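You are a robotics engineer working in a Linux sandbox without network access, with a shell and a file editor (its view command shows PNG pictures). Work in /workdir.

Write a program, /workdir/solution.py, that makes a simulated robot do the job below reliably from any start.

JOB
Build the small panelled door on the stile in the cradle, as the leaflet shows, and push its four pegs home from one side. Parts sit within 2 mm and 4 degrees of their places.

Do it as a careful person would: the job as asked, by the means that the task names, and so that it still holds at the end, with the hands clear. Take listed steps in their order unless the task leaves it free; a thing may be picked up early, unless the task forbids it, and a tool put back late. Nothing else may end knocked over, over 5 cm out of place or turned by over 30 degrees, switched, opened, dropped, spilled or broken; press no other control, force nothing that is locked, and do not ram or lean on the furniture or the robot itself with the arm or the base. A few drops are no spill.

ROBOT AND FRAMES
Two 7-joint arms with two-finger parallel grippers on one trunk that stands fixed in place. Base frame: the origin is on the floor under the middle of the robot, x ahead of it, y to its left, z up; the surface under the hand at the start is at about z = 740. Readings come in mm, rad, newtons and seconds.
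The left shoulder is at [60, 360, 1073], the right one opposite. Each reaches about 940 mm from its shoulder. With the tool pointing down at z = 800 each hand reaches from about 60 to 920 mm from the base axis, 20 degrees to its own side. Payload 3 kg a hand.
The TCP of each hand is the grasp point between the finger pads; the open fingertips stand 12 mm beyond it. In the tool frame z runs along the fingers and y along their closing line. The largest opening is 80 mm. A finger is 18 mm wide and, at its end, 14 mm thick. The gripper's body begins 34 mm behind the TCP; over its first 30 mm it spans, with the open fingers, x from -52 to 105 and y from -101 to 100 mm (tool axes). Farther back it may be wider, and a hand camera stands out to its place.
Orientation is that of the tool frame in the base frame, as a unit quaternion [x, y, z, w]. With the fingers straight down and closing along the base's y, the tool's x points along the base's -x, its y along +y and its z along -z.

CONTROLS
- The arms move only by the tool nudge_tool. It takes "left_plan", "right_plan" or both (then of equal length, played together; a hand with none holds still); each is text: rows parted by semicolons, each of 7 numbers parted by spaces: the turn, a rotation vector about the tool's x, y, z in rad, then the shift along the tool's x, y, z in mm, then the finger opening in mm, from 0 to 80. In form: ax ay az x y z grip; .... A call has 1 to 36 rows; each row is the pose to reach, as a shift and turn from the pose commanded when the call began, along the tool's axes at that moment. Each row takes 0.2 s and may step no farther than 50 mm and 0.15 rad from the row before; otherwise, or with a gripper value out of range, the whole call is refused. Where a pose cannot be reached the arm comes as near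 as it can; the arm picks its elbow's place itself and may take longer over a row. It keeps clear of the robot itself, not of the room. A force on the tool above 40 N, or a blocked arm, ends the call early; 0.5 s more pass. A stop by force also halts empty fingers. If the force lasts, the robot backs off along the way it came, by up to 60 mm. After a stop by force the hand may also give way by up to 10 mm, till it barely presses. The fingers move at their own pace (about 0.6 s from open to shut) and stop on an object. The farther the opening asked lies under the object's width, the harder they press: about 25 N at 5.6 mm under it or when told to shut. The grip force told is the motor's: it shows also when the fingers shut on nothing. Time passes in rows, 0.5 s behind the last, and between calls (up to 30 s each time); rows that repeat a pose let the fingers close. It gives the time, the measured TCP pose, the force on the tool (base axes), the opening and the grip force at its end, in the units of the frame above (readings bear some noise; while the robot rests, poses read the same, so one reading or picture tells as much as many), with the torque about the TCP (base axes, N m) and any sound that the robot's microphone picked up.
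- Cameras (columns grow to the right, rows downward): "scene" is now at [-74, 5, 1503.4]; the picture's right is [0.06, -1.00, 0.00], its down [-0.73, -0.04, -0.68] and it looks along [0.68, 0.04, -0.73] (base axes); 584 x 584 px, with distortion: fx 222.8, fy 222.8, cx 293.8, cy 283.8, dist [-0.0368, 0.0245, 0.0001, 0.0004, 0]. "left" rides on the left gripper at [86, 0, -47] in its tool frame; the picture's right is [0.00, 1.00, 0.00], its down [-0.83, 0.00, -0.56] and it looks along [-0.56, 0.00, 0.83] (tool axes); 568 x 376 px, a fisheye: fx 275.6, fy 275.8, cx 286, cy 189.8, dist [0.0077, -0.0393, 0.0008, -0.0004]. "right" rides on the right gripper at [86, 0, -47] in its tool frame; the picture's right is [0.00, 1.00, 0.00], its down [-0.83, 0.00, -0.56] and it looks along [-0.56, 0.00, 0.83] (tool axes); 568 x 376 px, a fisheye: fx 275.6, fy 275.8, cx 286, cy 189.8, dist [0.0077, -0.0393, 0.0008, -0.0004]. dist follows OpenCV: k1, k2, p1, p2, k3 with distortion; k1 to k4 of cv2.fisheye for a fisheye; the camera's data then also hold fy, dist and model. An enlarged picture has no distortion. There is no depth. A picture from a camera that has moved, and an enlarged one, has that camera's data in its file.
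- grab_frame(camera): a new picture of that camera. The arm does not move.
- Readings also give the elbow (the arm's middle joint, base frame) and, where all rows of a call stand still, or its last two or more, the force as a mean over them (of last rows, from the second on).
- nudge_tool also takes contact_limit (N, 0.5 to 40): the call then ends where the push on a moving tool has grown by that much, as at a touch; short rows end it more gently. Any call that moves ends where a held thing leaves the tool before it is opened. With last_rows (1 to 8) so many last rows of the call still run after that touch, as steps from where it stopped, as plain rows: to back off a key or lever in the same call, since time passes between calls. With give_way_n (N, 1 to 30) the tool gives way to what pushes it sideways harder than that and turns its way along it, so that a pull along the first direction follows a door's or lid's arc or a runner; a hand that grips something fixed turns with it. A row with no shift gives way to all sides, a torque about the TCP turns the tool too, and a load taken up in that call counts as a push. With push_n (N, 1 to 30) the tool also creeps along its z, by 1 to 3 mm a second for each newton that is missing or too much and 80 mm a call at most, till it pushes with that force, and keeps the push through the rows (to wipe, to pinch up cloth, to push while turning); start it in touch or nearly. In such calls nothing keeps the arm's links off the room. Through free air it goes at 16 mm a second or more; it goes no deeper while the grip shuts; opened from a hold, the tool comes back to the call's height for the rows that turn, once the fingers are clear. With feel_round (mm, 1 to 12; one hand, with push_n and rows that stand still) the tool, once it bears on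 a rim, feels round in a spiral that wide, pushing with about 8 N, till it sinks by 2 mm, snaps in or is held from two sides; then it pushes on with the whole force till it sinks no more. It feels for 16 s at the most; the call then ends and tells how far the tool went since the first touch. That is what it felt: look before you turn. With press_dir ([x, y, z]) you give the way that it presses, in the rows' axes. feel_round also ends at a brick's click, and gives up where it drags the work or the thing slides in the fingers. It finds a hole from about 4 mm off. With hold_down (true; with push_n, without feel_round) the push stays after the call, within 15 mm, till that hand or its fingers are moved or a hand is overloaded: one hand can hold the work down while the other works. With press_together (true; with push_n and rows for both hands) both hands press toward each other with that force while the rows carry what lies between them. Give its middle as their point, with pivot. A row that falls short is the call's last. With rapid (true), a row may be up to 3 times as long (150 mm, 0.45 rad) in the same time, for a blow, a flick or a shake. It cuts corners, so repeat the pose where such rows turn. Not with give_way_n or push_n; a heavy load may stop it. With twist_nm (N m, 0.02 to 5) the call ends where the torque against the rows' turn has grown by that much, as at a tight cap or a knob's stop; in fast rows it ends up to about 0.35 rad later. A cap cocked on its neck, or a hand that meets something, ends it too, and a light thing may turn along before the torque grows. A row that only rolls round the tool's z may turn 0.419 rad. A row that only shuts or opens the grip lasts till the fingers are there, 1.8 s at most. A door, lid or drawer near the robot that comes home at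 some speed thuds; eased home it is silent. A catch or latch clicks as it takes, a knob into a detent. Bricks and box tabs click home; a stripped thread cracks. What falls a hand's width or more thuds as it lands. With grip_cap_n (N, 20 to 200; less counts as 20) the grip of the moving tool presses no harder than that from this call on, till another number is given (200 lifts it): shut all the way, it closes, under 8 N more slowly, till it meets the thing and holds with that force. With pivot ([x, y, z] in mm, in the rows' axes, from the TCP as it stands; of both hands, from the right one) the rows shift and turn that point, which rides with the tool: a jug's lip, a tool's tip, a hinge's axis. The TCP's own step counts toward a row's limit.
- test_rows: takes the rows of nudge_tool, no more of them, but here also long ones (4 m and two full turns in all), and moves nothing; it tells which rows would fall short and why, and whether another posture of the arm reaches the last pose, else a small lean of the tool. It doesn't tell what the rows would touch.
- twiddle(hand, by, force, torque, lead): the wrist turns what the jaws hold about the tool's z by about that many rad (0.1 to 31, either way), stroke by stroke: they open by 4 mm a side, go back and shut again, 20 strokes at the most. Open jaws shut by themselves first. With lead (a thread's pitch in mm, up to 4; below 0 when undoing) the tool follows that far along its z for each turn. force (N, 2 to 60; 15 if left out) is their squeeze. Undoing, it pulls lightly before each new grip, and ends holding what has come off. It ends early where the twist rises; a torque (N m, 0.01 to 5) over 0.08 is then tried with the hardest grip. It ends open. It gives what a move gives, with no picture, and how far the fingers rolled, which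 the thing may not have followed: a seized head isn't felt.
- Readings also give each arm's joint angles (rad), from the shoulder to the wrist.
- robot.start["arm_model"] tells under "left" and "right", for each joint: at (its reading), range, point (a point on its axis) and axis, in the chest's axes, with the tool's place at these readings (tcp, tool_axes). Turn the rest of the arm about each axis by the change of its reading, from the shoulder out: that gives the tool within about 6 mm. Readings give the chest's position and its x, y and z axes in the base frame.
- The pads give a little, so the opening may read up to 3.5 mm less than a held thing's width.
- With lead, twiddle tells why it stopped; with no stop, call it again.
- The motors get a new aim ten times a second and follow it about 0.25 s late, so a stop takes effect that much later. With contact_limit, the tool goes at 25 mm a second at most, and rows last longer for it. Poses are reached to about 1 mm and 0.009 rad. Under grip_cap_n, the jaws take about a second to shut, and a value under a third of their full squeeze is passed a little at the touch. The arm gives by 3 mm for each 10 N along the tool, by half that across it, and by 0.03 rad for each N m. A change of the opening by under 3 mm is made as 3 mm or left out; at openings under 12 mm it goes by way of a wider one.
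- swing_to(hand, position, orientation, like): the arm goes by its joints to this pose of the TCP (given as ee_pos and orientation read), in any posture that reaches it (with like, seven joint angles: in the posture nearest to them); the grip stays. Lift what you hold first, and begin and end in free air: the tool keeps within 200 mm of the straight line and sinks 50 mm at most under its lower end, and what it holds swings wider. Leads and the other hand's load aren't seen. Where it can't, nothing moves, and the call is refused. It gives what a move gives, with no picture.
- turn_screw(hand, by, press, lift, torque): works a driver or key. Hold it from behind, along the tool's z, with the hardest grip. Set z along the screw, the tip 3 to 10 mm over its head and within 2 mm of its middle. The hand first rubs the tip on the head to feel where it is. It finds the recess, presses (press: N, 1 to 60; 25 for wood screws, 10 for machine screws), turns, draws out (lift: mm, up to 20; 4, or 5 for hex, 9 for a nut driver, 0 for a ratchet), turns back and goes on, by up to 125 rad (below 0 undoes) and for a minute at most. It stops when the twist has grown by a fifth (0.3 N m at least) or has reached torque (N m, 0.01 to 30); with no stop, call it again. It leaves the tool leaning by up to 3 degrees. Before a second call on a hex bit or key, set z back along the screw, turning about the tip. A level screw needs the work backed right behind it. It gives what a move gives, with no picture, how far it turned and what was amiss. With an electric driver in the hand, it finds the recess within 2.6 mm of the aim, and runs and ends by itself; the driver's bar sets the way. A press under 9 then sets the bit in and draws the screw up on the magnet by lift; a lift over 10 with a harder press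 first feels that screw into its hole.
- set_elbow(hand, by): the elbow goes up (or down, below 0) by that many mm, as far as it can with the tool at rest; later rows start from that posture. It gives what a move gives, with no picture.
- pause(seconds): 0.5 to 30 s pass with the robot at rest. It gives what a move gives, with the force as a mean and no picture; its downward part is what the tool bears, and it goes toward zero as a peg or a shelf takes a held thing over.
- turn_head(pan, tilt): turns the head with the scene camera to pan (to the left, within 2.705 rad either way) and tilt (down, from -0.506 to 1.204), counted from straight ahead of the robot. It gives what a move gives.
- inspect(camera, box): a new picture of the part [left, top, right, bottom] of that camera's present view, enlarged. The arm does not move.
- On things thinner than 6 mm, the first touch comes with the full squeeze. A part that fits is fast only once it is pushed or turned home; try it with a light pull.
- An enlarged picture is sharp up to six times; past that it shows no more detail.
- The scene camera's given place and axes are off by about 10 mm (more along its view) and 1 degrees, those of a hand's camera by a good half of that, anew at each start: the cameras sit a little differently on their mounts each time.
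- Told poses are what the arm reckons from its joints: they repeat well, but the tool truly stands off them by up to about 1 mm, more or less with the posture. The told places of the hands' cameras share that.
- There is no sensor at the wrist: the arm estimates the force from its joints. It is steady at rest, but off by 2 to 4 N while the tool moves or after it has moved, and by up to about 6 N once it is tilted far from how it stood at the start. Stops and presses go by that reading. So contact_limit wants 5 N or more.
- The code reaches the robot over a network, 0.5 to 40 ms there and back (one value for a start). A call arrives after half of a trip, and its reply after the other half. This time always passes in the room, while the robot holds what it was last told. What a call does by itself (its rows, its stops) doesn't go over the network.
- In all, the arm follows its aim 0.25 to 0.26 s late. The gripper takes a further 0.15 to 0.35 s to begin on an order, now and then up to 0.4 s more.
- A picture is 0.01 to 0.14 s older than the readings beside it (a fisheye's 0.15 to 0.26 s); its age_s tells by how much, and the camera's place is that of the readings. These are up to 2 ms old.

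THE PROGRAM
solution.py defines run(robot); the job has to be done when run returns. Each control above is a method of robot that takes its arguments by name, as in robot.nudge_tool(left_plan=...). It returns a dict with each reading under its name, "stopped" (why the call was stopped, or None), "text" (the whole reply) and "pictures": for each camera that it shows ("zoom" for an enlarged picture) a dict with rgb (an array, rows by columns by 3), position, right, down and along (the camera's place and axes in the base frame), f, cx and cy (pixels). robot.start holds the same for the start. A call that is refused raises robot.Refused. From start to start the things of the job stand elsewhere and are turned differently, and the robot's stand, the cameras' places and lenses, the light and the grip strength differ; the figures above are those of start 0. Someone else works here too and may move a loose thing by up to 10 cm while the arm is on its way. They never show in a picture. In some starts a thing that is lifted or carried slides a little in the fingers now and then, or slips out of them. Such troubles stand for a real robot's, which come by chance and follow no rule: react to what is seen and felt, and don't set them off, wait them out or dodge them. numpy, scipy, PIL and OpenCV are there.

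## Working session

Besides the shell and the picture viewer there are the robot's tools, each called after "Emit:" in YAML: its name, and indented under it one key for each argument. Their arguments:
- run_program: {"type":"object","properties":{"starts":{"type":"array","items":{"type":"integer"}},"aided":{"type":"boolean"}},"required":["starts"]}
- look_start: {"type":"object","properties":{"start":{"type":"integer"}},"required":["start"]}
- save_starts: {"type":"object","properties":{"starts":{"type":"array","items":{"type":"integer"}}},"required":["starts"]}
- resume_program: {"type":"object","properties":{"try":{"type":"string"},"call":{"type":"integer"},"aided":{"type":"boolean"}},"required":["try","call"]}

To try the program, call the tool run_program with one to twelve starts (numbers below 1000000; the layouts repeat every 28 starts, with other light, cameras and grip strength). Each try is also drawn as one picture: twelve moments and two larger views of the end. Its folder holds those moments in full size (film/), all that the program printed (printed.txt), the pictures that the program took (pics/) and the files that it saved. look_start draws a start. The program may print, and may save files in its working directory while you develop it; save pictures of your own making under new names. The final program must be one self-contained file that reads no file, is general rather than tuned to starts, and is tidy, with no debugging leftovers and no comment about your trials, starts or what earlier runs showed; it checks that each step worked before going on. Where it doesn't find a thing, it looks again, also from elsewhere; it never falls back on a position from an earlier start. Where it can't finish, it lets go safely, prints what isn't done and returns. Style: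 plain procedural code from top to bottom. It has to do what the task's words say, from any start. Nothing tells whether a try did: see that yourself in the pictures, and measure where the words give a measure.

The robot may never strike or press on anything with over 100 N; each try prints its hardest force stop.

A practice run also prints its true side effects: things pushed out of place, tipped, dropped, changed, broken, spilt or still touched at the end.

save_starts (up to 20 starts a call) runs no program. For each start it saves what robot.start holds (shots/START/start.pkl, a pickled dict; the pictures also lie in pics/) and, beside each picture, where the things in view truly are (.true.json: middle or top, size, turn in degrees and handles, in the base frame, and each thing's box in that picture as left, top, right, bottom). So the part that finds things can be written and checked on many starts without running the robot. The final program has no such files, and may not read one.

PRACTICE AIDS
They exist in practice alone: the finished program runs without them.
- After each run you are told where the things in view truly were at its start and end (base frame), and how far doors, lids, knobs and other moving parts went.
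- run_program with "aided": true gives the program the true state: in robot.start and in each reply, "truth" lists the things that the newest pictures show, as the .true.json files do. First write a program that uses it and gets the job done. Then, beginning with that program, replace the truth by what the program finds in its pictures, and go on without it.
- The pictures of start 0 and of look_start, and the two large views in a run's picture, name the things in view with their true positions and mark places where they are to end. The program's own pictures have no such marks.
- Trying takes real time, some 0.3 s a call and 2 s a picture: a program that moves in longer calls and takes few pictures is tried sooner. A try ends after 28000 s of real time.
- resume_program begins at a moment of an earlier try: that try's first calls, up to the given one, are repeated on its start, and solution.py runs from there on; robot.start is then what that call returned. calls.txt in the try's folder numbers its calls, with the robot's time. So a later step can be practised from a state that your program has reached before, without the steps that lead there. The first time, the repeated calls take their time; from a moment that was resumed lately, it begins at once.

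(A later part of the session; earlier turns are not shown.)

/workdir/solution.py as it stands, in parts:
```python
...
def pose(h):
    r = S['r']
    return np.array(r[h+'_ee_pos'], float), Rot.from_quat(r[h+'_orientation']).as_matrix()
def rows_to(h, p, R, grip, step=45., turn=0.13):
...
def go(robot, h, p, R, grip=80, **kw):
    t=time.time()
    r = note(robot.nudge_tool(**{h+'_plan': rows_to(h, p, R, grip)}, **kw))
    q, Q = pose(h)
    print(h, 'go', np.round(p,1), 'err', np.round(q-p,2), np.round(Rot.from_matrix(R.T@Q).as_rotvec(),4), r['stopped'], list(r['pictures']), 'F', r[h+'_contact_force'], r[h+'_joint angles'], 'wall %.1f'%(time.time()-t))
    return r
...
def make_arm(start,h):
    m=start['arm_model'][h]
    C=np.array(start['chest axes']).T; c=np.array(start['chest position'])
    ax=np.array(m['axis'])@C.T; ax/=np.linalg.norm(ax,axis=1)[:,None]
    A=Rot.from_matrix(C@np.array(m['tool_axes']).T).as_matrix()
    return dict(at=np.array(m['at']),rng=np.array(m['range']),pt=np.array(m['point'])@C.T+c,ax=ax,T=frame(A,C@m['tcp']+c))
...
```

Emit:
run_program:
  starts: [3]

```text
start 3: the program ran to its end; ended at 41 s after 44 calls; force stops 0; side effects: none; picture: runs/006_start3/film.png
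truly, at the start (base frame, mm): end rail middle [832.0, 176.0, 763.0], turned -62.0 degrees; end rail middle [648.0, 413.0, 760.0], turned -121.0 degrees; middle rail middle [846.0, 282.0, 763.0], turned 87.0 degrees; raised panel middle [820.0, -360.0, 812.0], turned -90.0 degrees; raised panel middle [895.0, -360.0, 812.0], turned -90.0 degrees; grooved stile middle [672.0, -60.0, 772.0], turned -90.0 degrees; door peg middle [723.0, -305.0, 792.0], turned -90.0 degrees; door peg middle [723.0, -345.0, 792.0], turned -90.0 degrees; door peg middle [723.0, -385.0, 792.0], turned -90.0 degrees; door peg middle [723.0, -425.0, 792.0], turned -90.0 degrees; grooved stile middle [790.0, -70.0, 796.0], turned -90.0 degrees; door jig board middle [790.0, -70.0, 772.0], turned -90.0 degrees
truly, at the end (base frame, mm): end rail middle [832.0, 176.0, 763.0], turned -62.0 degrees; end rail middle [648.0, 413.0, 760.0], turned -121.0 degrees; middle rail middle [846.0, 282.0, 763.0], turned 87.0 degrees; raised panel middle [820.0, -360.0, 812.0], turned -90.0 degrees; raised panel middle [895.0, -360.0, 812.0], turned -90.0 degrees; grooved stile middle [672.0, -60.0, 772.0], turned -90.0 degrees; door peg middle [723.0, -305.0, 792.0], turned -90.0 degrees; door peg middle [723.0, -345.0, 792.0], turned -90.0 degrees; door peg middle [723.0, -385.0, 792.0], turned -90.0 degrees; door peg middle [723.0, -425.0, 792.0], turned -90.0 degrees; grooved stile middle [790.0, -70.0, 796.0], turned -90.0 degrees; door jig board middle [790.0, -70.0, 772.0], turned -90.0 degrees; door leaflet middle [1078.0, 160.0, 873.0], turned -90.0 degrees
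 0) err [ 0.  -0.4 -0.2] [ 5.49  3.66 -2.45]
(0, 0.01, 0) err [-0.2 -0.8 -0.3] [-1.49  0.63 -3.66]
[ 1.21  0.91 -0.7   1.85  0.31 -0.01  0.57]   got [1.208, 0.913, -0.702, 1.848, 0.309, -0.009, 0.565] [700.1, 0.4, 860.0] 23.9 None
(0, 0, 0) {} err [0.2 0.4 0.2] [-0.72  0.99  1.87] [1.208, 0.911, -0.702, 1.848, 0.309, -0.009, 0.564] [-0.5, 0.8, 1.4] 24.6
(0, 0, -20) {} err [0.7 0.4 0. ] [-0.72  0.99  1.87] [1.189, 0.953, -0.681, 1.829, 0.316, -0.033, 0.574] [-0.2, -0.6, 1.2] 25.5
(0.5, 0, 0) {} err [-0.1  0.2 -0.2] [-0.72  0.99  1.87] [1.189, 0.953, -0.679, 1.831, 0.316, -0.033, 0.574] [-0.3, -0.4, 1.3] 26.2
(0, 0.5, 0) {} err [-0.1 -0.2 -0.2] [-0.72  0.99  1.87] [1.189, 0.953, -0.679, 1.831, 0.316, -0.033, 0.574] [-0.2, -0.5, 1.4] 27.0
(-1, 0, 0) {} err [-0.3 -0.2 -0.4] [0.43 0.99 4.45] [1.192, 0.951, -0.681, 1.834, 0.316, -0.035, 0.574] [0.4, -0.1, 0.6] 27.7
(0, -1, 0) {} err [-0.4 -0.3 -0.3] [0.43 0.99 4.45] [1.189, 0.949, -0.679, 1.836, 0.316, -0.037, 0.572] [-0.3, 0.8, 1.4] 28.4
(0, 0, -6) {} err [-0.2 -0.1 -0.2] [-0.72  0.99  1.87] [1.185, 0.963, -0.674, 1.829, 0.318, -0.042, 0.576] [-0.6, 1.3, 0.5] 29.4
(0, 0, -6) {'contact_limit': 10} err [-0.5  0.  -0.2] [-0.72  0.99  1.87] [1.18, 0.976, -0.667, 1.824, 0.319, -0.049, 0.579] [-1.1, 0.3, 2.5] 30.3
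(0, 0, -20) {'contact_limit': 10} err [0.1 0.  0.1] [-0.72  0.99  1.87] [1.162, 1.018, -0.649, 1.801, 0.326, -0.07, 0.592] [-0.5, 1.4, 1.0] 31.6
(0, 0, 0) {} err [0.  0.  0.1] [0.43 0.99 4.45] [1.162, 1.018, -0.649, 1.801, 0.326, -0.07, 0.59] [-0.7, 1.4, 1.0] 32.4
(0, 0, 40) {} err [ 0.5 -0.3  0.1] [0.43 2.86 4.45] [1.196, 0.932, -0.688, 1.843, 0.312, -0.024, 0.567] [-1.0, 0.9, -1.3] 33.3
(0, 0, 0) {} err [ 0.7 -0.3  0.1] [-0.72  0.99  1.87] [1.196, 0.934, -0.688, 1.841, 0.312, -0.026, 0.569] [-1.0, 0.8, -1.1] 34.0
(-20, 0, 0) {} err [-0.2 -0.7  0. ] [-0.72  0.99  1.87] [1.248, 0.909, -0.707, 1.915, 0.323, -0.054, 0.578] [0.4, 0.7, -0.1] 34.9
(10, 0, 0) {} err [-0.3 -0.2  0. ] [0.43 0.99 4.45] [1.222, 0.92, -0.696, 1.88, 0.318, -0.04, 0.574] [-1.3, 0.1, 0.1] 35.9
(10, 0, 0) {} err [-0.3 -0.4 -0.1] [-0.72  2.86  1.87] [1.197, 0.932, -0.688, 1.845, 0.312, -0.026, 0.569] [-1.4, 0.8, 0.5] 36.8
(0, 0, 0.005) err [-0.2 -0.4  0.2] [-0.72  0.99 -3.13]
(0, 0, 0.005) err [-0.1 -0.6  0.3] [0.15 0.99 0.77]
(0, 0, -0.01) err [-0.3 -0.3  0.2] [-0.72  0.99  1.87]
(0.01, 0, 0) err [-0.2 -0.6  0.3] [-0.67  0.97  3.59]
(-0.005, 0, 0) err [-0.2 -0.5  0.3] [4.33 0.98 3.59]
(0, 0.01, 0) err [-0.3 -0.5  0.1] [ 3.19 -0.83  1.01]
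```

```bash
cd /workdir; cat runs/006_start3/printed.txt
```

```text
[ 1.14  1.13 -1.14  1.34  1.03  0.95 -1.6 ]   got [1.114, 1.082, -1.073, 1.344, 0.953, 0.915, -1.574] [790.1, -59.8, 949.8] 3.0 None
(0, 0, 0) {} err [0. 0. 0.] [ 1.64  3.65 -1.15] [1.114, 1.08, -1.072, 1.344, 0.953, 0.915, -1.573] [0.9, -1.4, 0.2] 3.7
(0, 0, -20) {} err [ 0.   0.3 -0.6] [ 1.64  3.65 -1.15] [1.103, 1.101, -1.044, 1.349, 0.963, 0.881, -1.578] [-0.7, 0.0, 1.8] 4.6
(0.5, 0, 0) {} err [ 0.5  0.1 -0.5] [ 2.13  3.65 -3.93] [1.1, 1.101, -1.044, 1.344, 0.962, 0.883, -1.576] [-0.5, -0.2, 0.8] 5.3
(0, 0.5, 0) {} err [ 0.4 -0.1 -0.4] [ 1.64  3.65 -1.15] [1.1, 1.101, -1.044, 1.344, 0.962, 0.883, -1.576] [-0.6, -0.2, 0.9] 6.1
(-1, 0, 0) {} err [ 0.5  0.1 -0.3] [ 1.64  3.65 -1.15] [1.103, 1.1, -1.044, 1.349, 0.962, 0.881, -1.578] [-0.1, 0.4, 1.3] 6.8
(0, -1, 0) {} err [ 0.5  0.  -0.4] [ 1.64  3.65 -1.15] [1.103, 1.098, -1.044, 1.353, 0.962, 0.88, -1.58] [0.3, 1.1, 0.4] 7.5
(0, 0, -6) {} err [0.2 0.  0. ] [ 1.64  3.65 -1.15] [1.1, 1.105, -1.037, 1.353, 0.965, 0.871, -1.58] [-0.6, 0.2, 1.6] 8.5
(0, 0, -6) {'contact_limit': 10} err [ 0.4 -0.1  0.2] [ 2.13  3.65 -3.93] [1.096, 1.11, -1.028, 1.353, 0.967, 0.862, -1.581] [-0.2, 0.4, 2.0] 9.4
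(0, 0, -20) {'contact_limit': 10} err [ 0.6 -0.5 -0.4] [ 2.13  3.65 -3.93] [1.086, 1.131, -1.002, 1.351, 0.977, 0.831, -1.585] [-0.6, 0.3, 2.2] 10.7
(0, 0, 0) {} err [ 0.6 -0.3 -0.2] [ 1.64  3.65 -1.15] [1.086, 1.131, -1.002, 1.351, 0.977, 0.831, -1.585] [-0.6, 0.3, 2.1] 11.4
(0, 0, 40) {} err [ 0.6 -0.4  0.6] [ 1.64  3.65 -1.15] [1.108, 1.091, -1.056, 1.351, 0.96, 0.895, -1.578] [0.1, 0.4, -0.8] 12.4
(0, 0, 0) {} err [ 0.5 -0.4  0.3] [ 1.64  3.65 -1.15] [1.107, 1.091, -1.056, 1.349, 0.958, 0.894, -1.578] [0.8, 0.2, -0.1] 13.1
(-20, 0, 0) {} err [-0.3  0.1 -0.3] [ 2.13  0.87 -3.93] [1.176, 1.045, -1.063, 1.459, 0.958, 0.853, -1.597] [0.8, 0.9, 0.4] 14.0
(10, 0, 0) {} err [-0.3  0.2  0. ] [-1.15  3.65 -1.64] [1.14, 1.065, -1.052, 1.405, 0.949, 0.871, -1.583] [-2.2, -0.4, 0.1] 15.0
(10, 0, 0) {} err [-0.5  0.6 -0.1] [ 1.64  3.65 -1.15] [1.105, 1.082, -1.042, 1.353, 0.942, 0.887, -1.571] [-1.1, -1.1, 0.3] 15.9
(0, 0, 0.005) err [-0.3  0.5  0. ] [1.55 2.26 2.45]
(0, 0, 0.005) err [-0.4  0.5  0. ] [ 1.55  2.27 -2.55]
(0, 0, -0.01) err [-0.4  0.5  0. ] [ 2.13  3.65 -3.93]
(0.01, 0, 0) err [ 0.  -0.3 -0.1] [ 0.49  3.67 -2.44]
(-0.005, 0, 0) err [ 0.  -0.4 -0.2] [ 5.49  3.66 -2.45]
(0, 0.01, 0) err [-0.2 -0.8 -0.3] [-1.49  0.63 -3.66]
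[ 1.21  0.91 -0.7   1.85  0.31 -0.01  0.57]   got [1.208, 0.913, -0.702, 1.848, 0.309, -0.009, 0.565] [700.1, 0.4, 860.0] 23.9 None
(0, 0, 0) {} err [0.2 0.4 0.2] [-0.72  0.99  1.87] [1.208, 0.911, -0.702, 1.848, 0.309, -0.009, 0.564] [-0.5, 0.8, 1.4] 24.6
(0, 0, -20) {} err [0.7 0.4 0. ] [-0.72  0.99  1.87] [1.189, 0.953, -0.681, 1.829, 0.316, -0.033, 0.574] [-0.2, -0.6, 1.2] 25.5
(0.5, 0, 0) {} err [-0.1  0.2 -0.2] [-0.72  0.99  1.87] [1.189, 0.953, -0.679, 1.831, 0.316, -0.033, 0.574] [-0.3, -0.4, 1.3] 26.2
(0, 0.5, 0) {} err [-0.1 -0.2 -0.2] [-0.72  0.99  1.87] [1.189, 0.953, -0.679, 1.831, 0.316, -0.033, 0.574] [-0.2, -0.5, 1.4] 27.0
(-1, 0, 0) {} err [-0.3 -0.2 -0.4] [0.43 0.99 4.45] [1.192, 0.951, -0.681, 1.834, 0.316, -0.035, 0.574] [0.4, -0.1, 0.6] 27.7
(0, -1, 0) {} err [-0.4 -0.3 -0.3] [0.43 0.99 4.45] [1.189, 0.949, -0.679, 1.836, 0.316, -0.037, 0.572] [-0.3, 0.8, 1.4] 28.4
(0, 0, -6) {} err [-0.2 -0.1 -0.2] [-0.72  0.99  1.87] [1.185, 0.963, -0.674, 1.829, 0.318, -0.042, 0.576] [-0.6, 1.3, 0.5] 29.4
(0, 0, -6) {'contact_limit': 10} err [-0.5  0.  -0.2] [-0.72  0.99  1.87] [1.18, 0.976, -0.667, 1.824, 0.319, -0.049, 0.579] [-1.1, 0.3, 2.5] 30.3
(0, 0, -20) {'contact_limit': 10} err [0.1 0.  0.1] [-0.72  0.99  1.87] [1.162, 1.018, -0.649, 1.801, 0.326, -0.07, 0.592] [-0.5, 1.4, 1.0] 31.6
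(0, 0, 0) {} err [0.  0.  0.1] [0.43 0.99 4.45] [1.162, 1.018, -0.649, 1.801, 0.326, -0.07, 0.59] [-0.7, 1.4, 1.0] 32.4
(0, 0, 40) {} err [ 0.5 -0.3  0.1] [0.43 2.86 4.45] [1.196, 0.932, -0.688, 1.843, 0.312, -0.024, 0.567] [-1.0, 0.9, -1.3] 33.3
(0, 0, 0) {} err [ 0.7 -0.3  0.1] [-0.72  0.99  1.87] [1.196, 0.934, -0.688, 1.841, 0.312, -0.026, 0.569] [-1.0, 0.8, -1.1] 34.0
(-20, 0, 0) {} err [-0.2 -0.7  0. ] [-0.72  0.99  1.87] [1.248, 0.909, -0.707, 1.915, 0.323, -0.054, 0.578] [0.4, 0.7, -0.1] 34.9
(10, 0, 0) {} err [-0.3 -0.2  0. ] [0.43 0.99 4.45] [1.222, 0.92, -0.696, 1.88, 0.318, -0.04, 0.574] [-1.3, 0.1, 0.1] 35.9
(10, 0, 0) {} err [-0.3 -0.4 -0.1] [-0.72  2.86  1.87] [1.197, 0.932, -0.688, 1.845, 0.312, -0.026, 0.569] [-1.4, 0.8, 0.5] 36.8
(0, 0, 0.005) err [-0.2 -0.4  0.2] [-0.72  0.99 -3.13]
(0, 0, 0.005) err [-0.1 -0.6  0.3] [0.15 0.99 0.77]
(0, 0, -0.01) err [-0.3 -0.3  0.2] [-0.72  0.99  1.87]
(0.01, 0, 0) err [-0.2 -0.6  0.3] [-0.67  0.97  3.59]
(-0.005, 0, 0) err [-0.2 -0.5  0.3] [4.33 0.98 3.59]
(0, 0.01, 0) err [-0.3 -0.5  0.1] [ 3.19 -0.83  1.01]
```

```bash
mkdir -p /workdir/src; cd /workdir/src; cat > 10_geometry.py <<'EOF'
"""Builds the panelled door: middle rail, end rails, panels, top stile, pegs.

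Every part is found by fitting its edges to pictures from the hand cameras. It is picked up,
passed from hand to hand where reach or grip demand it, lined up over its joint by sight, pushed
home and measured again. Lengths are in mm; poses are 4 x 4 matrices in the base frame.
"""
import itertools

import cv2
import numpy as np
from scipy.spatial.transform import Rotation

HANDS = ('left', 'right')
OTHER = {'left': 'right', 'right': 'left'}
SIDE = {'left': 1, 'right': -1}
X, Y, Z = np.eye(3)
inv = np.linalg.inv
norm = np.linalg.norm

things = {}     # name -> kind, pose, and while it is carried the hand and the pose in that hand
arms = {}       # hand -> kinematics, last readings, commanded pose and opening, camera correction


class Setback(Exception):
    """A step did not work; the caller looks again and tries anew."""


# ---------------------------------------------------------------- poses

def frame(R=np.eye(3), p=(0, 0, 0)):
    T = np.zeros(np.broadcast_shapes(np.shape(R)[:-2], np.shape(p)[:-1]) + (4, 4))
    T[..., :3, :3], T[..., :3, 3], T[..., 3, 3] = R, p, 1
    return T


def turn(axis, angle):
    K = np.cross(np.eye(3), axis)
    a = np.asarray(angle)[..., None, None]
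    return np.eye(3) + np.sin(a) * K + (1 - np.cos(a)) * (K @ K)


def shift(x=0, y=0, z=0):
    return frame(p=(x, y, z))


def spin(axis, degrees):
    return frame(turn(axis, np.radians(degrees)))


def twist(v):
    """The pose of a shift v[:3] and a rotation vector v[3:]."""
    v = np.asarray(v, float)
    return frame(Rotation.from_rotvec(v[..., 3:]).as_matrix(), v[..., :3])


def untwist(T):
    return np.r_[T[:3, 3], Rotation.from_matrix(T[:3, :3]).as_rotvec()]


def apart(A, B):
    """Distance and angle in degrees between two poses."""
    d = untwist(inv(A) @ B)
    return norm(d[:3]), np.degrees(norm(d[3:]))


def flip(R):
    return np.swapaxes(R, -1, -2)


def rotate(R, v):
    return (R @ np.asarray(v)[..., None])[..., 0]


def carry(T, points):
    return np.asarray(points, float) @ flip(T[..., :3, :3]) + (T[..., None, :3, 3] if T.ndim > 2 else T[:3, 3])


def unit(v):
    return v / (norm(v, axis=-1, keepdims=True) + 1e-12)


def grid(*axes):
    return np.array(list(itertools.product(*axes)), float)


EOF
cat > 20_shapes.py <<'EOF'
# ---------------------------------------------------------------- shapes of the parts and the jig

def block(x, y, z, narrow=None):
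    """Corners of a block; narrow = (axis, insets) draws in its second face along that axis."""
    corners = grid(x, y, z).reshape(2, 2, 2, 3)
    if narrow:
        face = np.moveaxis(corners, narrow[0], 0)[1]
        face -= np.sign(face - face.mean((0, 1))) * narrow[1]
    return corners


def ring(centre, radius, count=12):
    """A circle round the x axis, as segments."""
    a = np.arange(count + 1) * 2 * np.pi / count
    p = np.array(centre) + radius / np.cos(np.pi / count) * np.c_[0 * a, np.cos(a), np.sin(a)]
    return list(zip(p, p[1:]))


def sample_lines(lines, step):
    points, ways = [np.zeros((0, 3))], [np.zeros((0, 3))]
    for a, b in np.array(lines, float):
        n = max(1, int(norm(b - a) / step))
        points.append(a + (b - a) * (np.arange(n)[:, None] + .5) / n)
        ways.append(np.tile(unit(b - a), (n, 1)))
    return np.concatenate(points), np.concatenate(ways)


def block_edges(blocks):
    return [e for c in blocks for axis in range(3) for e in np.moveaxis(c, axis, 2).reshape(4, 2, 3)]


def as_boxes(blocks):
    """Middles and half sizes."""
    return np.array([[c.mean((0, 1, 2)), np.ptp(c.reshape(8, 3), axis=0) / 2] for c in blocks])


def make_shape(blocks, bulk, step, lines=(), own_edges=True):
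    """blocks hide what is behind them and give the edges to look for; bulk is what can collide."""
    planes = []
    for c in blocks:
        for face in itertools.chain(*(np.moveaxis(c, axis, 0) for axis in range(3))):
            n = unit(np.cross(face[1, 1] - face[0, 0], face[1, 0] - face[0, 1]))
            n *= np.sign(n @ (face.mean((0, 1)) - c.mean((0, 1, 2))))
            planes.append(np.r_[n, n @ face[0, 0]])
    planes = np.array(planes)
    points, ways = sample_lines(block_edges(blocks) if own_edges else [], step)
    u = unit(np.cross(ways, [.31, .53, .79]))
    filled = np.zeros(len(points))
    for a in np.arange(72) * np.pi / 36:
        near = points + .1 * (u * np.cos(a) + np.cross(ways, u) * np.sin(a))
        outside = (near @ planes[:, :3].T - planes[:, 3]).reshape(len(near), len(blocks), 6).max(2)
        filled += (outside.min(1) < 1e-6) / 72
    crease = (abs(filled - .5) > .025) & (filled < .97)
    more_points, more_ways = sample_lines(lines, step)
    points = np.r_[points[crease], more_points]
    return dict(planes=planes.astype(np.float32), points=points, ways=np.r_[ways[crease], more_ways],
                normals=np.zeros_like(points), boxes=as_boxes(bulk), skin=sample_lines(block_edges(bulk), 6)[0],
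                corners=np.reshape(bulk, (-1, 3)))


def rail_shape(middle):
    """x through the faces, z along the rail; an end rail has its groove towards +y."""
    blocks = [block((-3.5, 3.5), (-13 if middle else -20, 13), (-52, 52))]
    holes = []
    for k in (-1, 1):
        blocks += [block((3.5 * k, 11 * k), (-20, 20), (-52, 52)), block((-3.9, 3.9), (-13, 13), (52 * k, 77.8 * k)),
                   block((-3.9, 3.9), (-13, 13), (77.8 * k, 81 * k), (2, (2.1, 2.1, 0)))]
        if not middle:
            holes += ring((-3.9, 0, 67 * k), 4.35) + ring((3.9, 0, 67 * k), 4.35)
    bulk = [block((-11, 11), (-20, 20), (-52, 52)), block((-4, 4), (-13, 13), (-81, 81))]
    return make_shape(blocks, bulk, 2.2, holes)


def stile_shape():
    """x through the faces, y along the stile, groove and mortises towards +z."""
    cuts = (-150, -139.4, -112.8, -13.3, 13.3, 112.8, 139.4, 150)
    blocks = [block((-11, 11), y, (-20, 20)) for y in (cuts[:2], cuts[-2:])]
    for i in range(1, 6):
        half, floor = (4.25, -10) if i % 2 else (3.45, 13)
        blocks += [block(x, cuts[i:i + 2], (-20, 20)) for x in ((-11, -half), (half, 11))]
        blocks.append(block((-half, half), cuts[i:i + 2], (-20, floor)))
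    holes = [line for centre in grid((-11, 11), (-126.1, 126.1), [5.1]) for line in ring(centre, 4.35)]
    return make_shape(blocks, [block((-11, 11), (-150, 150), (-20, 20))], 3, holes)


def panel_shape():
    blocks = [block((-3, 3), (-48.9, 48.9), (-55.4, 55.4))]
    for k in (-1, 1):
        blocks += [block((3 * k, 7 * k), (-39.7, 39.7), (-49.2, 49.2), (0, (0, 11.2, 11.2))),
                   block((-3, 3), (-48.9, 48.9), (55.4 * k, 58.3 * k), (2, (1.8, 1.8, 0)))]
    bulk = [block((-3, 3), (-49, 49), (-58, 58)), block((-7, 7), (-30, 30), (-40, 40))]
    return make_shape(blocks, bulk, 3)


def peg_shape():
    """x towards the tip, from the shoulder under the head. Its sides show as outlines only."""
    blocks = [carry(spin(X, a), block(x, (-.9 * r, .9 * r), (-.37 * r, .37 * r)))
              for x, r in (((-13.4, 0), 6.5), ((0, 19.5), 3.9)) for a in (0, 45, 90, 135)]
    rims = ring((-14, 0, 0), 5.6, 20) + ring((0, 0, 0), 6.5, 20) + ring((21, 0, 0), 2.6, 12)
    bulk = [block((-14, 0), (-5.5, 5.5), (-5.5, 5.5)), block((0, 21), (-3.5, 3.5), (-3.5, 3.5))]
    shape = make_shape(blocks, bulk, 3, rims, own_edges=False)
    side, ways = sample_lines([((-13, 6.5, 0), (0, 6.5, 0)), ((0, 3.9, 0), (18, 3.9, 0))], 1)
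    for T in spin(X, np.arange(0, 360, 12)):
        for key, rows in (('points', carry(T, side)), ('ways', ways), ('normals', np.tile(T[:3, 1], (len(side), 1)))):
            shape[key] = np.r_[shape[key], rows]
    return shape


def jig_shape():
    """The board with cradle, socket block, peg block and panel racks; z = 0 on the bench."""
    bulk = [block((-170, 170), (-430, 430), (0, 12)), block((-69.8, -44), (-375, -215), (12, 64))]
    for k in (-1, 1):
        bulk += [block((11.4 * k, 27 * k), (-95, 95), (12, 63)), block((-14, 14), (150.6 * k, 164 * k), (12, 52))]
        bulk += [block((x - 14, x + 14), (41 * k - 290, 58 * k - 290), (12, 52)) for x in (30, 105)]
    sockets = [block(x, (200, 400), (12, 44)) for x in ((-78, -64.5), (-55.5, -42))]
    sockets += [block((-64.5, -55.5), y, (12, 44)) for y in ((200, 216.3), (243.7, 286.3), (313.7, 356.3), (383.7, 400))]
    room = [block((-78, -42), (200, 400), (12, 44)), block((-12, 12), (-150, 150), (12, 36)),
            block((-600, 500), (-900, 900), (-80, 0)), block((-200, 400), (-1200, -640), (0, 330)),
            block((-150, 400), (620, 1000), (0, 130))]
    room += [block((195 + .6 * z, 500), (0, 460), (z, z + 45)) for z in range(0, 270, 45)]
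    return make_shape(bulk + sockets, bulk + room, 5)


SHAPES = {'middle rail': rail_shape(True), 'end rail': rail_shape(False), 'stile': stile_shape(),
          'panel': panel_shape(), 'peg': peg_shape(), 'jig': jig_shape()}
HALF_TURNS = [np.eye(4), spin(Y, 180), spin(Z, 180), spin(X, 180)]
SYMMETRIES = {'middle rail': HALF_TURNS, 'end rail': HALF_TURNS[:2], 'stile': HALF_TURNS[::2],
              'panel': HALF_TURNS, 'peg': list(spin(X, np.arange(0, 360, 15)))}


def pose_of(name):
    thing = things[name]
    return arms[thing['hand']]['pose'] @ thing['grip'] if thing.get('hand') else thing['pose']


def shape_of(name):
    return SHAPES[things[name]['kind']]


def held_by(hand):
    return next((name for name, thing in things.items() if thing.get('hand') == hand), None)


EOF
cat > 30_arm.py <<'EOF'
# ---------------------------------------------------------------- the arms: kinematics and clearance

def balls(radius, *axes):
    centres = grid(*axes)
    return np.c_[centres, np.full(len(centres), radius)]


PALM = np.r_[balls(19, [0], np.linspace(-84, 84, 9), (-54, -75, -96)), balls(7, (-7, 7), np.linspace(-90, 90, 15), [-41]),
             balls(28, [0], (-40, 0, 40), [-82]), balls(7, (-46, -36), (-10, 0, 10), (-52, -62, -72, -81)),
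             balls(22, [90], [0], [-66]), balls(11, [42], [0], [-89]), balls(11, [62], [0], [-80]),
             balls(26, [0], (-70, 70), [-135]), balls(49, [0], [0], (-145, -195, -245))]
FINGER = np.r_[balls(3.5, (-5.5, 0, 5.5), (3.5, 11), (-3, 3, 8.5)), balls(6, (-4.5, 4.5), [14], [-11]),
               balls(6, (-4.5, 4.5), [18.5], (-19, -28))]
CAMERA = frame(np.array([[0, -.828, -.5607], [1, 0, 0], [0, -.5607, .828]]), (86, 0, -47))
DOWN = spin(Y, 180)


def hand_balls(opening):
    finger = FINGER + [0, opening / 2, 0, 0]
    return np.r_[PALM, finger, finger * [1, -1, 1, 1]]


def put_balls(T, spheres):
    centres = carry(T, spheres[:, :3])
    return np.concatenate([centres, np.broadcast_to(spheres[:, 3:], centres.shape[:-1] + (1,))], -1)


def set_up_arms(start):
    chest = frame(np.array(start['chest axes']).T, start['chest position'])
    for hand in HANDS:
        model = start['arm_model'][hand]
        tool = frame(Rotation.from_matrix(np.array(model['tool_axes']).T).as_matrix(), model['tcp'])
        arms[hand] = dict(at=np.array(model['at']), range=np.array(model['range']), tool=chest @ tool,
                          points=carry(chest, model['point']), axes=unit(rotate(chest[:3, :3], model['axis'])),
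                          opening=80, lens=np.eye(4))
    note(start)
    for arm in arms.values():
        arm['aim'] = arm['pose']


def note(reply):
    for hand, arm in arms.items():
        arm['pose'] = frame(Rotation.from_quat(reply[hand + '_orientation']).as_matrix(), reply[hand + '_ee_pos'])
        arm['joints'] = np.array(reply[hand + '_joint angles'])
        arm['gap'] = reply[hand + '_finger_gap']
        arm['force'] = np.array(reply[hand + '_contact_force'])
    return reply


def forward(hand, joints):
    """Tool poses for rows of joint angles, and balls that cover the links."""
    arm = arms[hand]
    T, points, axes = np.eye(4), [], []
    for i, (point, axis) in enumerate(zip(arm['points'], arm['axes'])):
        R = turn(axis, joints[..., i] - arm['at'][i])
        T = T @ frame(R, point - R @ point)
        points.append(T[..., :3, :3] @ point + T[..., :3, 3])
        axes.append(T[..., :3, :3] @ axis)
    shoulder, elbow, wrist, plate = points[0], points[3], points[4], -SIDE[hand] * axes[5]
    root = elbow + (wrist - elbow) * .3
    root = wrist + axes[4] * ((root - wrist) * axes[4]).sum(-1, keepdims=True)
    links = [((shoulder + points[2]) / 2, 75), (elbow, 85), (root, 65), ((root + wrist) / 2, 55), (wrist, 66),
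             (wrist + 75 * plate, 52), ((root + wrist) / 2 + 60 * plate, 48)]
    return T @ arm['tool'], np.stack([np.concatenate([c, 0 * c[..., :1] + r], -1) for c, r in links], -2)


def angle_about(axis, a, b):
    return np.arctan2(np.cross(a, b) @ axis, (a * b).sum(-1) - (a @ axis) * (b @ axis))


def meet(axis_a, a, axis_b, b, branch):
    """The turns about two square axes that bring the vectors a and b together."""
    u, v = a @ axis_a, b @ axis_b
    w = branch * np.sqrt((b * b).sum(-1) - u * u - v * v)
    c = u[:, None] * axis_a + v[:, None] * axis_b + w[:, None] * np.cross(axis_a, axis_b)
    return angle_about(axis_a, a, c), angle_about(axis_b, b, c)


@np.errstate(invalid='ignore')
def postures(hand, T):
    """The joint angles that reach T, solved in closed form for each setting of the last joint."""
    arm = arms[hand]
    axes, points, limits = arm['axes'], arm['points'], arm['range']
    t7 = np.linspace(*limits[6], 140) - arm['at'][6]
    G, R7 = T @ inv(arm['tool']), turn(axes[6], -t7)
    reach = points[0] - carry(G, R7 @ (points[4] - points[6]) + points[6])
    u, v = points[4] - points[3], points[0] - points[3]
    bend = angle_about(axes[3], u, v)
    t4 = bend - np.sign(bend) * np.arccos((u @ u + v @ v - (reach ** 2).sum(1)) / (2 * norm(u) * norm(v)))
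    near = np.isfinite(t4)
    t7, t4, reach, R6 = t7[near], t4[near], reach[near], G[:3, :3] @ R7[near]
    R4, found = turn(axes[3], t4), []
    for branch in (-1, 1) if near.any() else ():
        t5, t6 = meet(axes[4], flip(R4) @ v - u, axes[5], rotate(flip(R6), reach), branch)
        R3 = R6 @ flip(R4 @ turn(axes[4], -t5) @ turn(axes[5], t6))
        for over in (-1, 1):
            t1, t2 = meet(axes[0], R3 @ axes[2], axes[1], axes[2] + 0 * reach, over)
            t3 = angle_about(axes[2], axes[1], flip(turn(axes[0], -t1) @ turn(axes[1], t2)) @ R3 @ axes[1])
            found.append(np.c_[-t1, t2, t3, t4, -t5, t6, t7] + arm['at'])
    middle = limits.mean(1)
    q = (np.concatenate(found + [np.zeros((0, 7))]) - middle + np.pi) % (2 * np.pi) - np.pi + middle
    return q[((q > limits[:, 0] + .12) & (q < limits[:, 1] - .12)).all(1) & (q[:, 3] > .66) & (abs(q[:, 0]) < 1.9)]


def strain(hand, q):
    """Grows near the joints' limits, with a stretched arm and with the elbow swung aside."""
    limits = arms[hand]['range']
    tight = np.maximum(0, .45 - np.minimum(q - limits[:, 0], limits[:, 1] - q))
    return 12 * (tight ** 2).sum(-1) + 8 * np.maximum(0, 1 - q[..., 3]) ** 2 + .12 * (q[..., 0] ** 2 + q[..., 2] ** 2)


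def obstacles(skip=()):
    """The boxes of everything but the named things: inverse poses and half sizes."""
    names = [name for name in things if name not in skip]
    if not names:
        return shift(z=-660)[None], np.array([[2000, 2000, 100.]])
    return (np.concatenate([inv(pose_of(name) @ frame(p=shape_of(name)['boxes'][:, 0])) for name in names]),
            np.concatenate([shape_of(name)['boxes'][:, 1] for name in names]))


def box_gap(spheres, boxes):
    """The least gap between each set of balls and the boxes; below 0 they overlap."""
    to_box, half = (np.float32(a) for a in boxes)
    sets = np.float32(spheres).reshape((-1,) + spheres.shape[-2:])
    gaps = []
    for s in np.array_split(sets, 1 + sets.size * len(half) // 400000):
        out = [abs(s[..., :3] @ to_box[:, k, :3].T + to_box[:, k, 3]) - half[:, k] for k in range(3)]
        gap = np.sqrt(sum(np.maximum(d, 0) ** 2 for d in out)) + np.minimum(np.maximum(np.maximum(*out[:2]), out[2]), 0)
        gaps.append((gap.min(2) - s[..., 3]).min(1))
    return np.concatenate(gaps).reshape(spheres.shape[:-2])


def ball_gap(a, b):
    square = (a[..., :3] ** 2).sum(-1)[..., None] + (b[:, :3] ** 2).sum(1) - 2 * a[..., :3] @ b[:, :3].T
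    return (np.sqrt(np.maximum(square, 0)) - a[..., 3:] - b[:, 3]).min((-1, -2))


def arm_balls(hand, q=None, load=False):
    """Balls that cover an arm and its hand, and with load also what it carries."""
    arm, name = arms[hand], held_by(hand)
    T, links = forward(hand, arm['joints'] if q is None else q)
    spheres = hand_balls(arm['gap'])
    if load and name:
        skin = carry(things[name]['grip'], shape_of(name)['skin'][::2])
        spheres = np.r_[spheres, np.c_[skin, np.zeros(len(skin))]]
    return np.concatenate([links, put_balls(arm['pose'] if q is None else T, spheres)], -2)


def best_posture(hand, poses, boxes, clear_of=None):
    """The easiest posture at the first pose from which the arm can follow the others: cost and angles."""
    first = postures(hand, poses[0])
    cost, last = strain(hand, first), first
    for T in poses[1:]:
        options = postures(hand, T) if len(first) else []
        if not len(options):
            return np.inf, None
        step = abs(last[:, None] - options).max(2)
        last = options[step.argmin(1)]
        cost = np.maximum(cost, strain(hand, last)) + np.where(step.min(1) > .55, np.inf, 0)
    if not len(first):
        return np.inf, None
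    links = np.concatenate([forward(hand, first)[1], forward(hand, last)[1]], 1)
    cost = cost + np.where(box_gap(links, boxes) < 10, np.inf, 0)
    if clear_of is not None:
        cost = cost + np.where(ball_gap(links, clear_of) < 25, np.inf, 0)
    return cost.min(), first[cost.argmin()]


EOF
cat > 40_motion.py <<'EOF'
# ---------------------------------------------------------------- moving

def after_move(hand, reply, aim):
    note(reply)
    arm = arms[hand]
    distance, angle = apart(arm['pose'], aim)
    arrived = not reply['stopped'] and distance < 4 and angle < 2
    arm['aim'] = aim if arrived else arm['pose']
    return arrived


def glide(robot, hand, target, step=30, **limits):
    """Moves the tool in a straight line; tells whether it got there."""
    arm = arms[hand]
    way = untwist(inv(arm['aim']) @ target)
    count = int(min(36, max(1, np.ceil(norm(way[:3]) / step), np.ceil(norm(way[3:]) / .1))))
    rows = ';'.join(' '.join('%.5f' % v for v in (*way[3:] * k, *way[:3] * k, arm['opening']))
                    for k in np.arange(1, count + 1) / count)
    return after_move(hand, robot.nudge_tool(**{hand + '_plan': rows}, **limits), target)


def set_jaws(robot, hand, opening):
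    arms[hand]['opening'] = min(opening, 80)
    note(robot.nudge_tool(**{hand + '_plan': ';'.join(['0 0 0 0 0 0 %.1f' % arms[hand]['opening']] * 3)}))


def route(hand, goal):
    """Postures through which the joints can go straight to the goal without touching anything."""
    start, limits = arms[hand]['joints'], arms[hand]['range']
    boxes = obstacles([held_by(hand), held_by(OTHER[hand])])
    other = arm_balls(OTHER[hand], load=True)

    def room(q):
        spheres = arm_balls(hand, q, load=True)
        return np.minimum(box_gap(spheres, boxes), ball_gap(spheres[:, ::2], other[::2]) - 10)

    ends = np.array([start, goal])
    at_ends = room(ends)

    def free(a, b):
        q = np.linspace(a, b, int(abs(b - a).max() / .05) + 3)
        needed = np.minimum(30, at_ends - 2 + 60 * abs(q[:, None] - ends).max(2)).min(1)
        return all((room(q[k::4]) > needed[k::4]).all() for k in (2, 0, 1, 3) if len(q) > k)

    if free(start, goal):
        return [goal]
    rng = np.random.default_rng(0)
    vias = []
    for q in (start, goal):
        for back, up in ((60, 0), (0, 60), (0, 140), (120, 60), (180, 150)):
            options = postures(hand, shift(-back / 2, 0, up) @ forward(hand, q)[0] @ shift(z=-back / 2))
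            vias += list(options[np.argsort(norm(options - q, axis=1))[:1]])
    mixed = start + (goal - start) * rng.uniform(0, 1, (240, 1)) + rng.normal(0, 1, (240, 7)) * rng.uniform(.1, .6, (240, 1))
    mixed = np.clip(mixed, limits[:, 0] + .25, limits[:, 1] - .25)
    mixed = mixed[(mixed[:, 3] > .9) & (mixed[:, 3] < 2.6) & (forward(hand, mixed)[0][:, 0, 3] > 330)]
    nodes = np.array([start, goal] + vias + list(mixed[room(mixed) > 40][:60]))
    length = norm(nodes[:, None] - nodes, axis=2) + .3
    length[0, 1], tested = np.inf, set()
    for _ in range(150):
        cost, before = length[0].copy(), np.zeros(len(nodes), int)
        for _ in range(4):
            through = cost[:, None] + length
            before = np.where(through.min(0) < cost, through.argmin(0), before)
            cost = np.minimum(cost, through.min(0))
        if not np.isfinite(cost[1]):
            break
        path = [1]
        while path[0]:
            path.insert(0, before[path[0]])
        legs = [leg for leg in zip(path, path[1:]) if leg not in tested]
        for i, j in legs:
            if not free(nodes[i], nodes[j]):
                length[i, j] = length[j, i] = np.inf
                break
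            tested.add((i, j))
        else:
            return list(nodes[path[1:]])
    raise Setback('no free way for the %s arm' % hand)


def travel(robot, hand, goal):
    """Takes the arm through free air to the given joint angles, in short swings."""
    arm = arms[hand]
    for via in route(hand, goal):
        count = int(np.ceil(max(abs(via - arm['joints'])[:6].max() / .8, abs(via - arm['joints'])[6] / 2, .01)))
        for q in np.linspace(arm['joints'], via, count + 1)[1:]:
            T = forward(hand, q)[0]
            try:
                reply = robot.swing_to(hand=hand, position=T[:3, 3].tolist(), like=q.tolist(),
                                       orientation=Rotation.from_matrix(T[:3, :3]).as_quat().tolist())
            except robot.Refused as refusal:
                raise Setback('the %s arm would not swing: %s' % (hand, refusal))
            if not after_move(hand, reply, T):
                raise Setback('the %s arm stopped on its way: %s' % (hand, reply['stopped']))


def rest(robot, hand):
    """Parks the arm on its own side, above and before the jig."""
    T = shift(470, 380 * SIDE[hand], 1090) @ DOWN
    if max(apart(arms[hand]['pose'], T)) > 5:
        travel(robot, hand, best_posture(hand, [T], obstacles([held_by(hand)]))[1])


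EOF
cat > /workdir/dev/collect.py <<'EOF'
import pickle, time
def lens_pixels(points):
    r = norm(points[:, :2], axis=1, keepdims=True)
    return np.array([286, 190]) + 275.6 * np.arctan2(r, points[:, 2:]) * points[:, :2] / (r + 1e-9)
def viewpoint(hand, target, azimuth, elevation, distance):
    boxes=obstacles(); best=(np.inf,None)
    for roll, dip in grid((0,-25,25),(8,-5,20)):
        C = frame(p=target) @ spin(Z, azimuth) @ spin(Y, elevation) @ frame(np.array([[0,0,1],[1,0,0],[0,1,0.]])) @ shift(z=-distance) @ spin(X,-dip) @ spin(Z,roll)
        T = C @ inv(CAMERA)
        c,q = best_posture(hand,[T],boxes)
        c += abs(roll)/100+abs(dip-8)/50
        if c<best[0] and box_gap(put_balls(T,hand_balls(80)),boxes)>25: best=(c,q)
    return best[1]
def run(robot):
    set_up_arms(robot.start)
    log=[]
    def shots(hand, boxes, tag):
        note(robot.pause(seconds=.5))
        pics=[robot.inspect(camera=hand,box=[int(v) for v in b])['pictures']['zoom'] for b in boxes]
        log.append(dict(hand=hand,tag=tag,pics=pics,arms={h:dict(a) for h,a in arms.items()}))
    for h in HANDS:
        rest(robot,h)
    for h in HANDS:
        shots(h,[[60,0,508,376]],'rest')
    st=[t for t in robot.start['truth'] if t['name']=='grooved stile' and t['tilt']<90][0]
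    J=shift(st['centre'][0],round(st['centre'][1],-1),740)
    things['jig']=dict(kind='jig',pose=J)
    for h,tg,views in (('left',(-10,340,20),[(0,68,400),(60,55,400),(-45,55,400),(-95,60,380)]),('right',(-20,-230,40),[(0,60,330),(-55,50,330),(70,55,330)])):
        for az,el,d in views:
            q=viewpoint(h,carry(J,tg),az,el,d)
            if q is None: print('no view',h,az); continue
            t=time.time(); travel(robot,h,q); print(h,az,np.round(q,2),np.round(abs(q-arms[h]['joints']).max(),2),round(time.time()-t,1))
            shots(h,[[136,10,436,310]]+([[166,40,296,170],[276,40,406,170],[166,150,296,280],[276,150,406,280]] if h=='left' else []),'survey')
        rest(robot,h)
    pickle.dump((robot.start['truth'],J,log),open('log.pkl','wb'))
EOF
cd /workdir; cat src/10* src/20* src/30* src/40* dev/collect.py > solution.py; time python3 -c "
import solution as s
for k,v in s.SHAPES.items(): print(k,len(v['points']),len(v['planes']),len(v['skin']))
print(len(s.hand_balls(80)))"
```

```text
middle rail 976 42 232
end rail 836 42 232
stile 1034 102 236
panel 1000 30 244
peg 982 48 36
jig 2300 96 8584
140
real	0m1.543s
user	0m1.521s
sys	0m0.173s
```

Emit:
run_program:
  starts: [0,10]
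  aided: true

```text
start 0: the program ran to its end; ended at 42 s after 50 calls; force stops 0; side effects: none; picture: runs/007_start0/film.png
truly, at the start (base frame, mm): end rail middle [745.0, 291.0, 805.0], turned 106.0 degrees; end rail middle [743.0, 409.0, 763.0], turned 54.0 degrees; middle rail middle [718.0, 248.0, 795.0], turned -82.0 degrees; raised panel middle [820.0, -310.0, 812.0], turned -90.0 degrees; raised panel middle [895.0, -310.0, 812.0], turned -90.0 degrees; grooved stile middle [672.0, -10.0, 772.0], turned -90.0 degrees; door peg middle [723.0, -255.0, 792.0], turned -90.0 degrees; door peg middle [723.0, -295.0, 792.0], turned -90.0 degrees; door peg middle [723.0, -335.0, 792.0], turned -90.0 degrees; door peg middle [723.0, -375.0, 792.0], turned -90.0 degrees; grooved stile middle [790.0, -20.0, 796.0], turned -90.0 degrees
truly, at the end (base frame, mm): end rail middle [745.0, 291.0, 805.0], turned 106.0 degrees; end rail middle [743.0, 409.0, 763.0], turned 54.0 degrees; middle rail middle [718.0, 248.0, 795.0], turned -82.0 degrees; raised panel middle [820.0, -310.0, 812.0], turned -90.0 degrees; raised panel middle [895.0, -310.0, 812.0], turned -90.0 degrees; grooved stile middle [672.0, -10.0, 772.0], turned -90.0 degrees; door peg middle [723.0, -255.0, 792.0], turned -90.0 degrees; door peg middle [723.0, -295.0, 792.0], turned -90.0 degrees; door peg middle [723.0, -335.0, 792.0], turned -90.0 degrees; door peg middle [723.0, -375.0, 792.0], turned -90.0 degrees; grooved stile middle [790.0, -20.0, 796.0], turned -90.0 degrees
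left 0 [0.06 0.37 0.   1.53 0.   1.31 0.06] 0.01 1.4
left 60 [ 0.19  0.37  0.1   1.62 -0.21  1.12  1.42] 0.01 1.0
left -45 [ 0.05  0.2  -0.18  1.88  0.19  0.98 -1.01] 0.01 1.8
left -95 [-0.06  0.64 -0.06  1.21  0.11  1.32 -1.79] 0.01 0.7
right 0 [ 0.17  0.29  0.    1.82 -0.01  0.96  0.18] 0.01 1.0
right -55 [ 0.27  0.41  0.11  1.69 -0.33  1.01  1.5 ] 0.02 0.9
right 70 [-0.04  0.41  0.04  1.66  0.15  1.02 -1.3 ] 0.05 2.3

start 10: the program ran to its end; ended at 43 s after 50 calls; force stops 0; side effects: none; picture: runs/007_start10/film.png
truly, at the start (base frame, mm): end rail middle [856.0, 325.0, 781.0], turned 94.0 degrees; end rail middle [702.0, 361.0, 791.0], turned 96.0 degrees; middle rail middle [820.0, 302.0, 763.0], turned -7.0 degrees; raised panel middle [820.0, -310.0, 812.0], turned -90.0 degrees; raised panel middle [895.0, -310.0, 812.0], turned -90.0 degrees; grooved stile middle [672.0, -10.0, 772.0], turned -90.0 degrees; door peg middle [723.0, -255.0, 792.0], turned -90.0 degrees; door peg middle [723.0, -295.0, 792.0], turned -90.0 degrees; door peg middle [723.0, -335.0, 792.0], turned -90.0 degrees; door peg middle [723.0, -375.0, 792.0], turned -90.0 degrees; grooved stile middle [790.0, -20.0, 796.0], turned -90.0 degrees
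truly, at the end (base frame, mm): end rail middle [856.0, 325.0, 781.0], turned 94.0 degrees; end rail middle [702.0, 361.0, 791.0], turned 96.0 degrees; middle rail middle [820.0, 302.0, 763.0], turned -7.0 degrees; raised panel middle [820.0, -310.0, 812.0], turned -90.0 degrees; raised panel middle [895.0, -310.0, 812.0], turned -90.0 degrees; grooved stile middle [672.0, -10.0, 772.0], turned -90.0 degrees; door peg middle [723.0, -255.0, 792.0], turned -90.0 degrees; door peg middle [723.0, -295.0, 792.0], turned -90.0 degrees; door peg middle [723.0, -335.0, 792.0], turned -90.0 degrees; door peg middle [723.0, -375.0, 792.0], turned -90.0 degrees; grooved stile middle [790.0, -20.0, 796.0], turned -90.0 degrees
left 0 [0.06 0.37 0.   1.54 0.   1.31 0.06] 0.01 1.3
left 60 [ 0.19  0.37  0.1   1.62 -0.21  1.12  1.42] 0.03 1.0
left -45 [ 0.05  0.2  -0.18  1.88  0.19  0.97 -1.01] 0.01 1.8
left -95 [-0.06  0.63 -0.06  1.21  0.11  1.32 -1.79] 0.01 0.7
right 0 [ 0.17  0.29 -0.    1.82 -0.01  0.96  0.18] 0.01 1.0
right -55 [ 0.27  0.41  0.11  1.69 -0.33  1.01  1.5 ] 0.03 1.1
right 70 [-0.04  0.41  0.04  1.66  0.15  1.02 -1.3 ] 0.03 2.1
```

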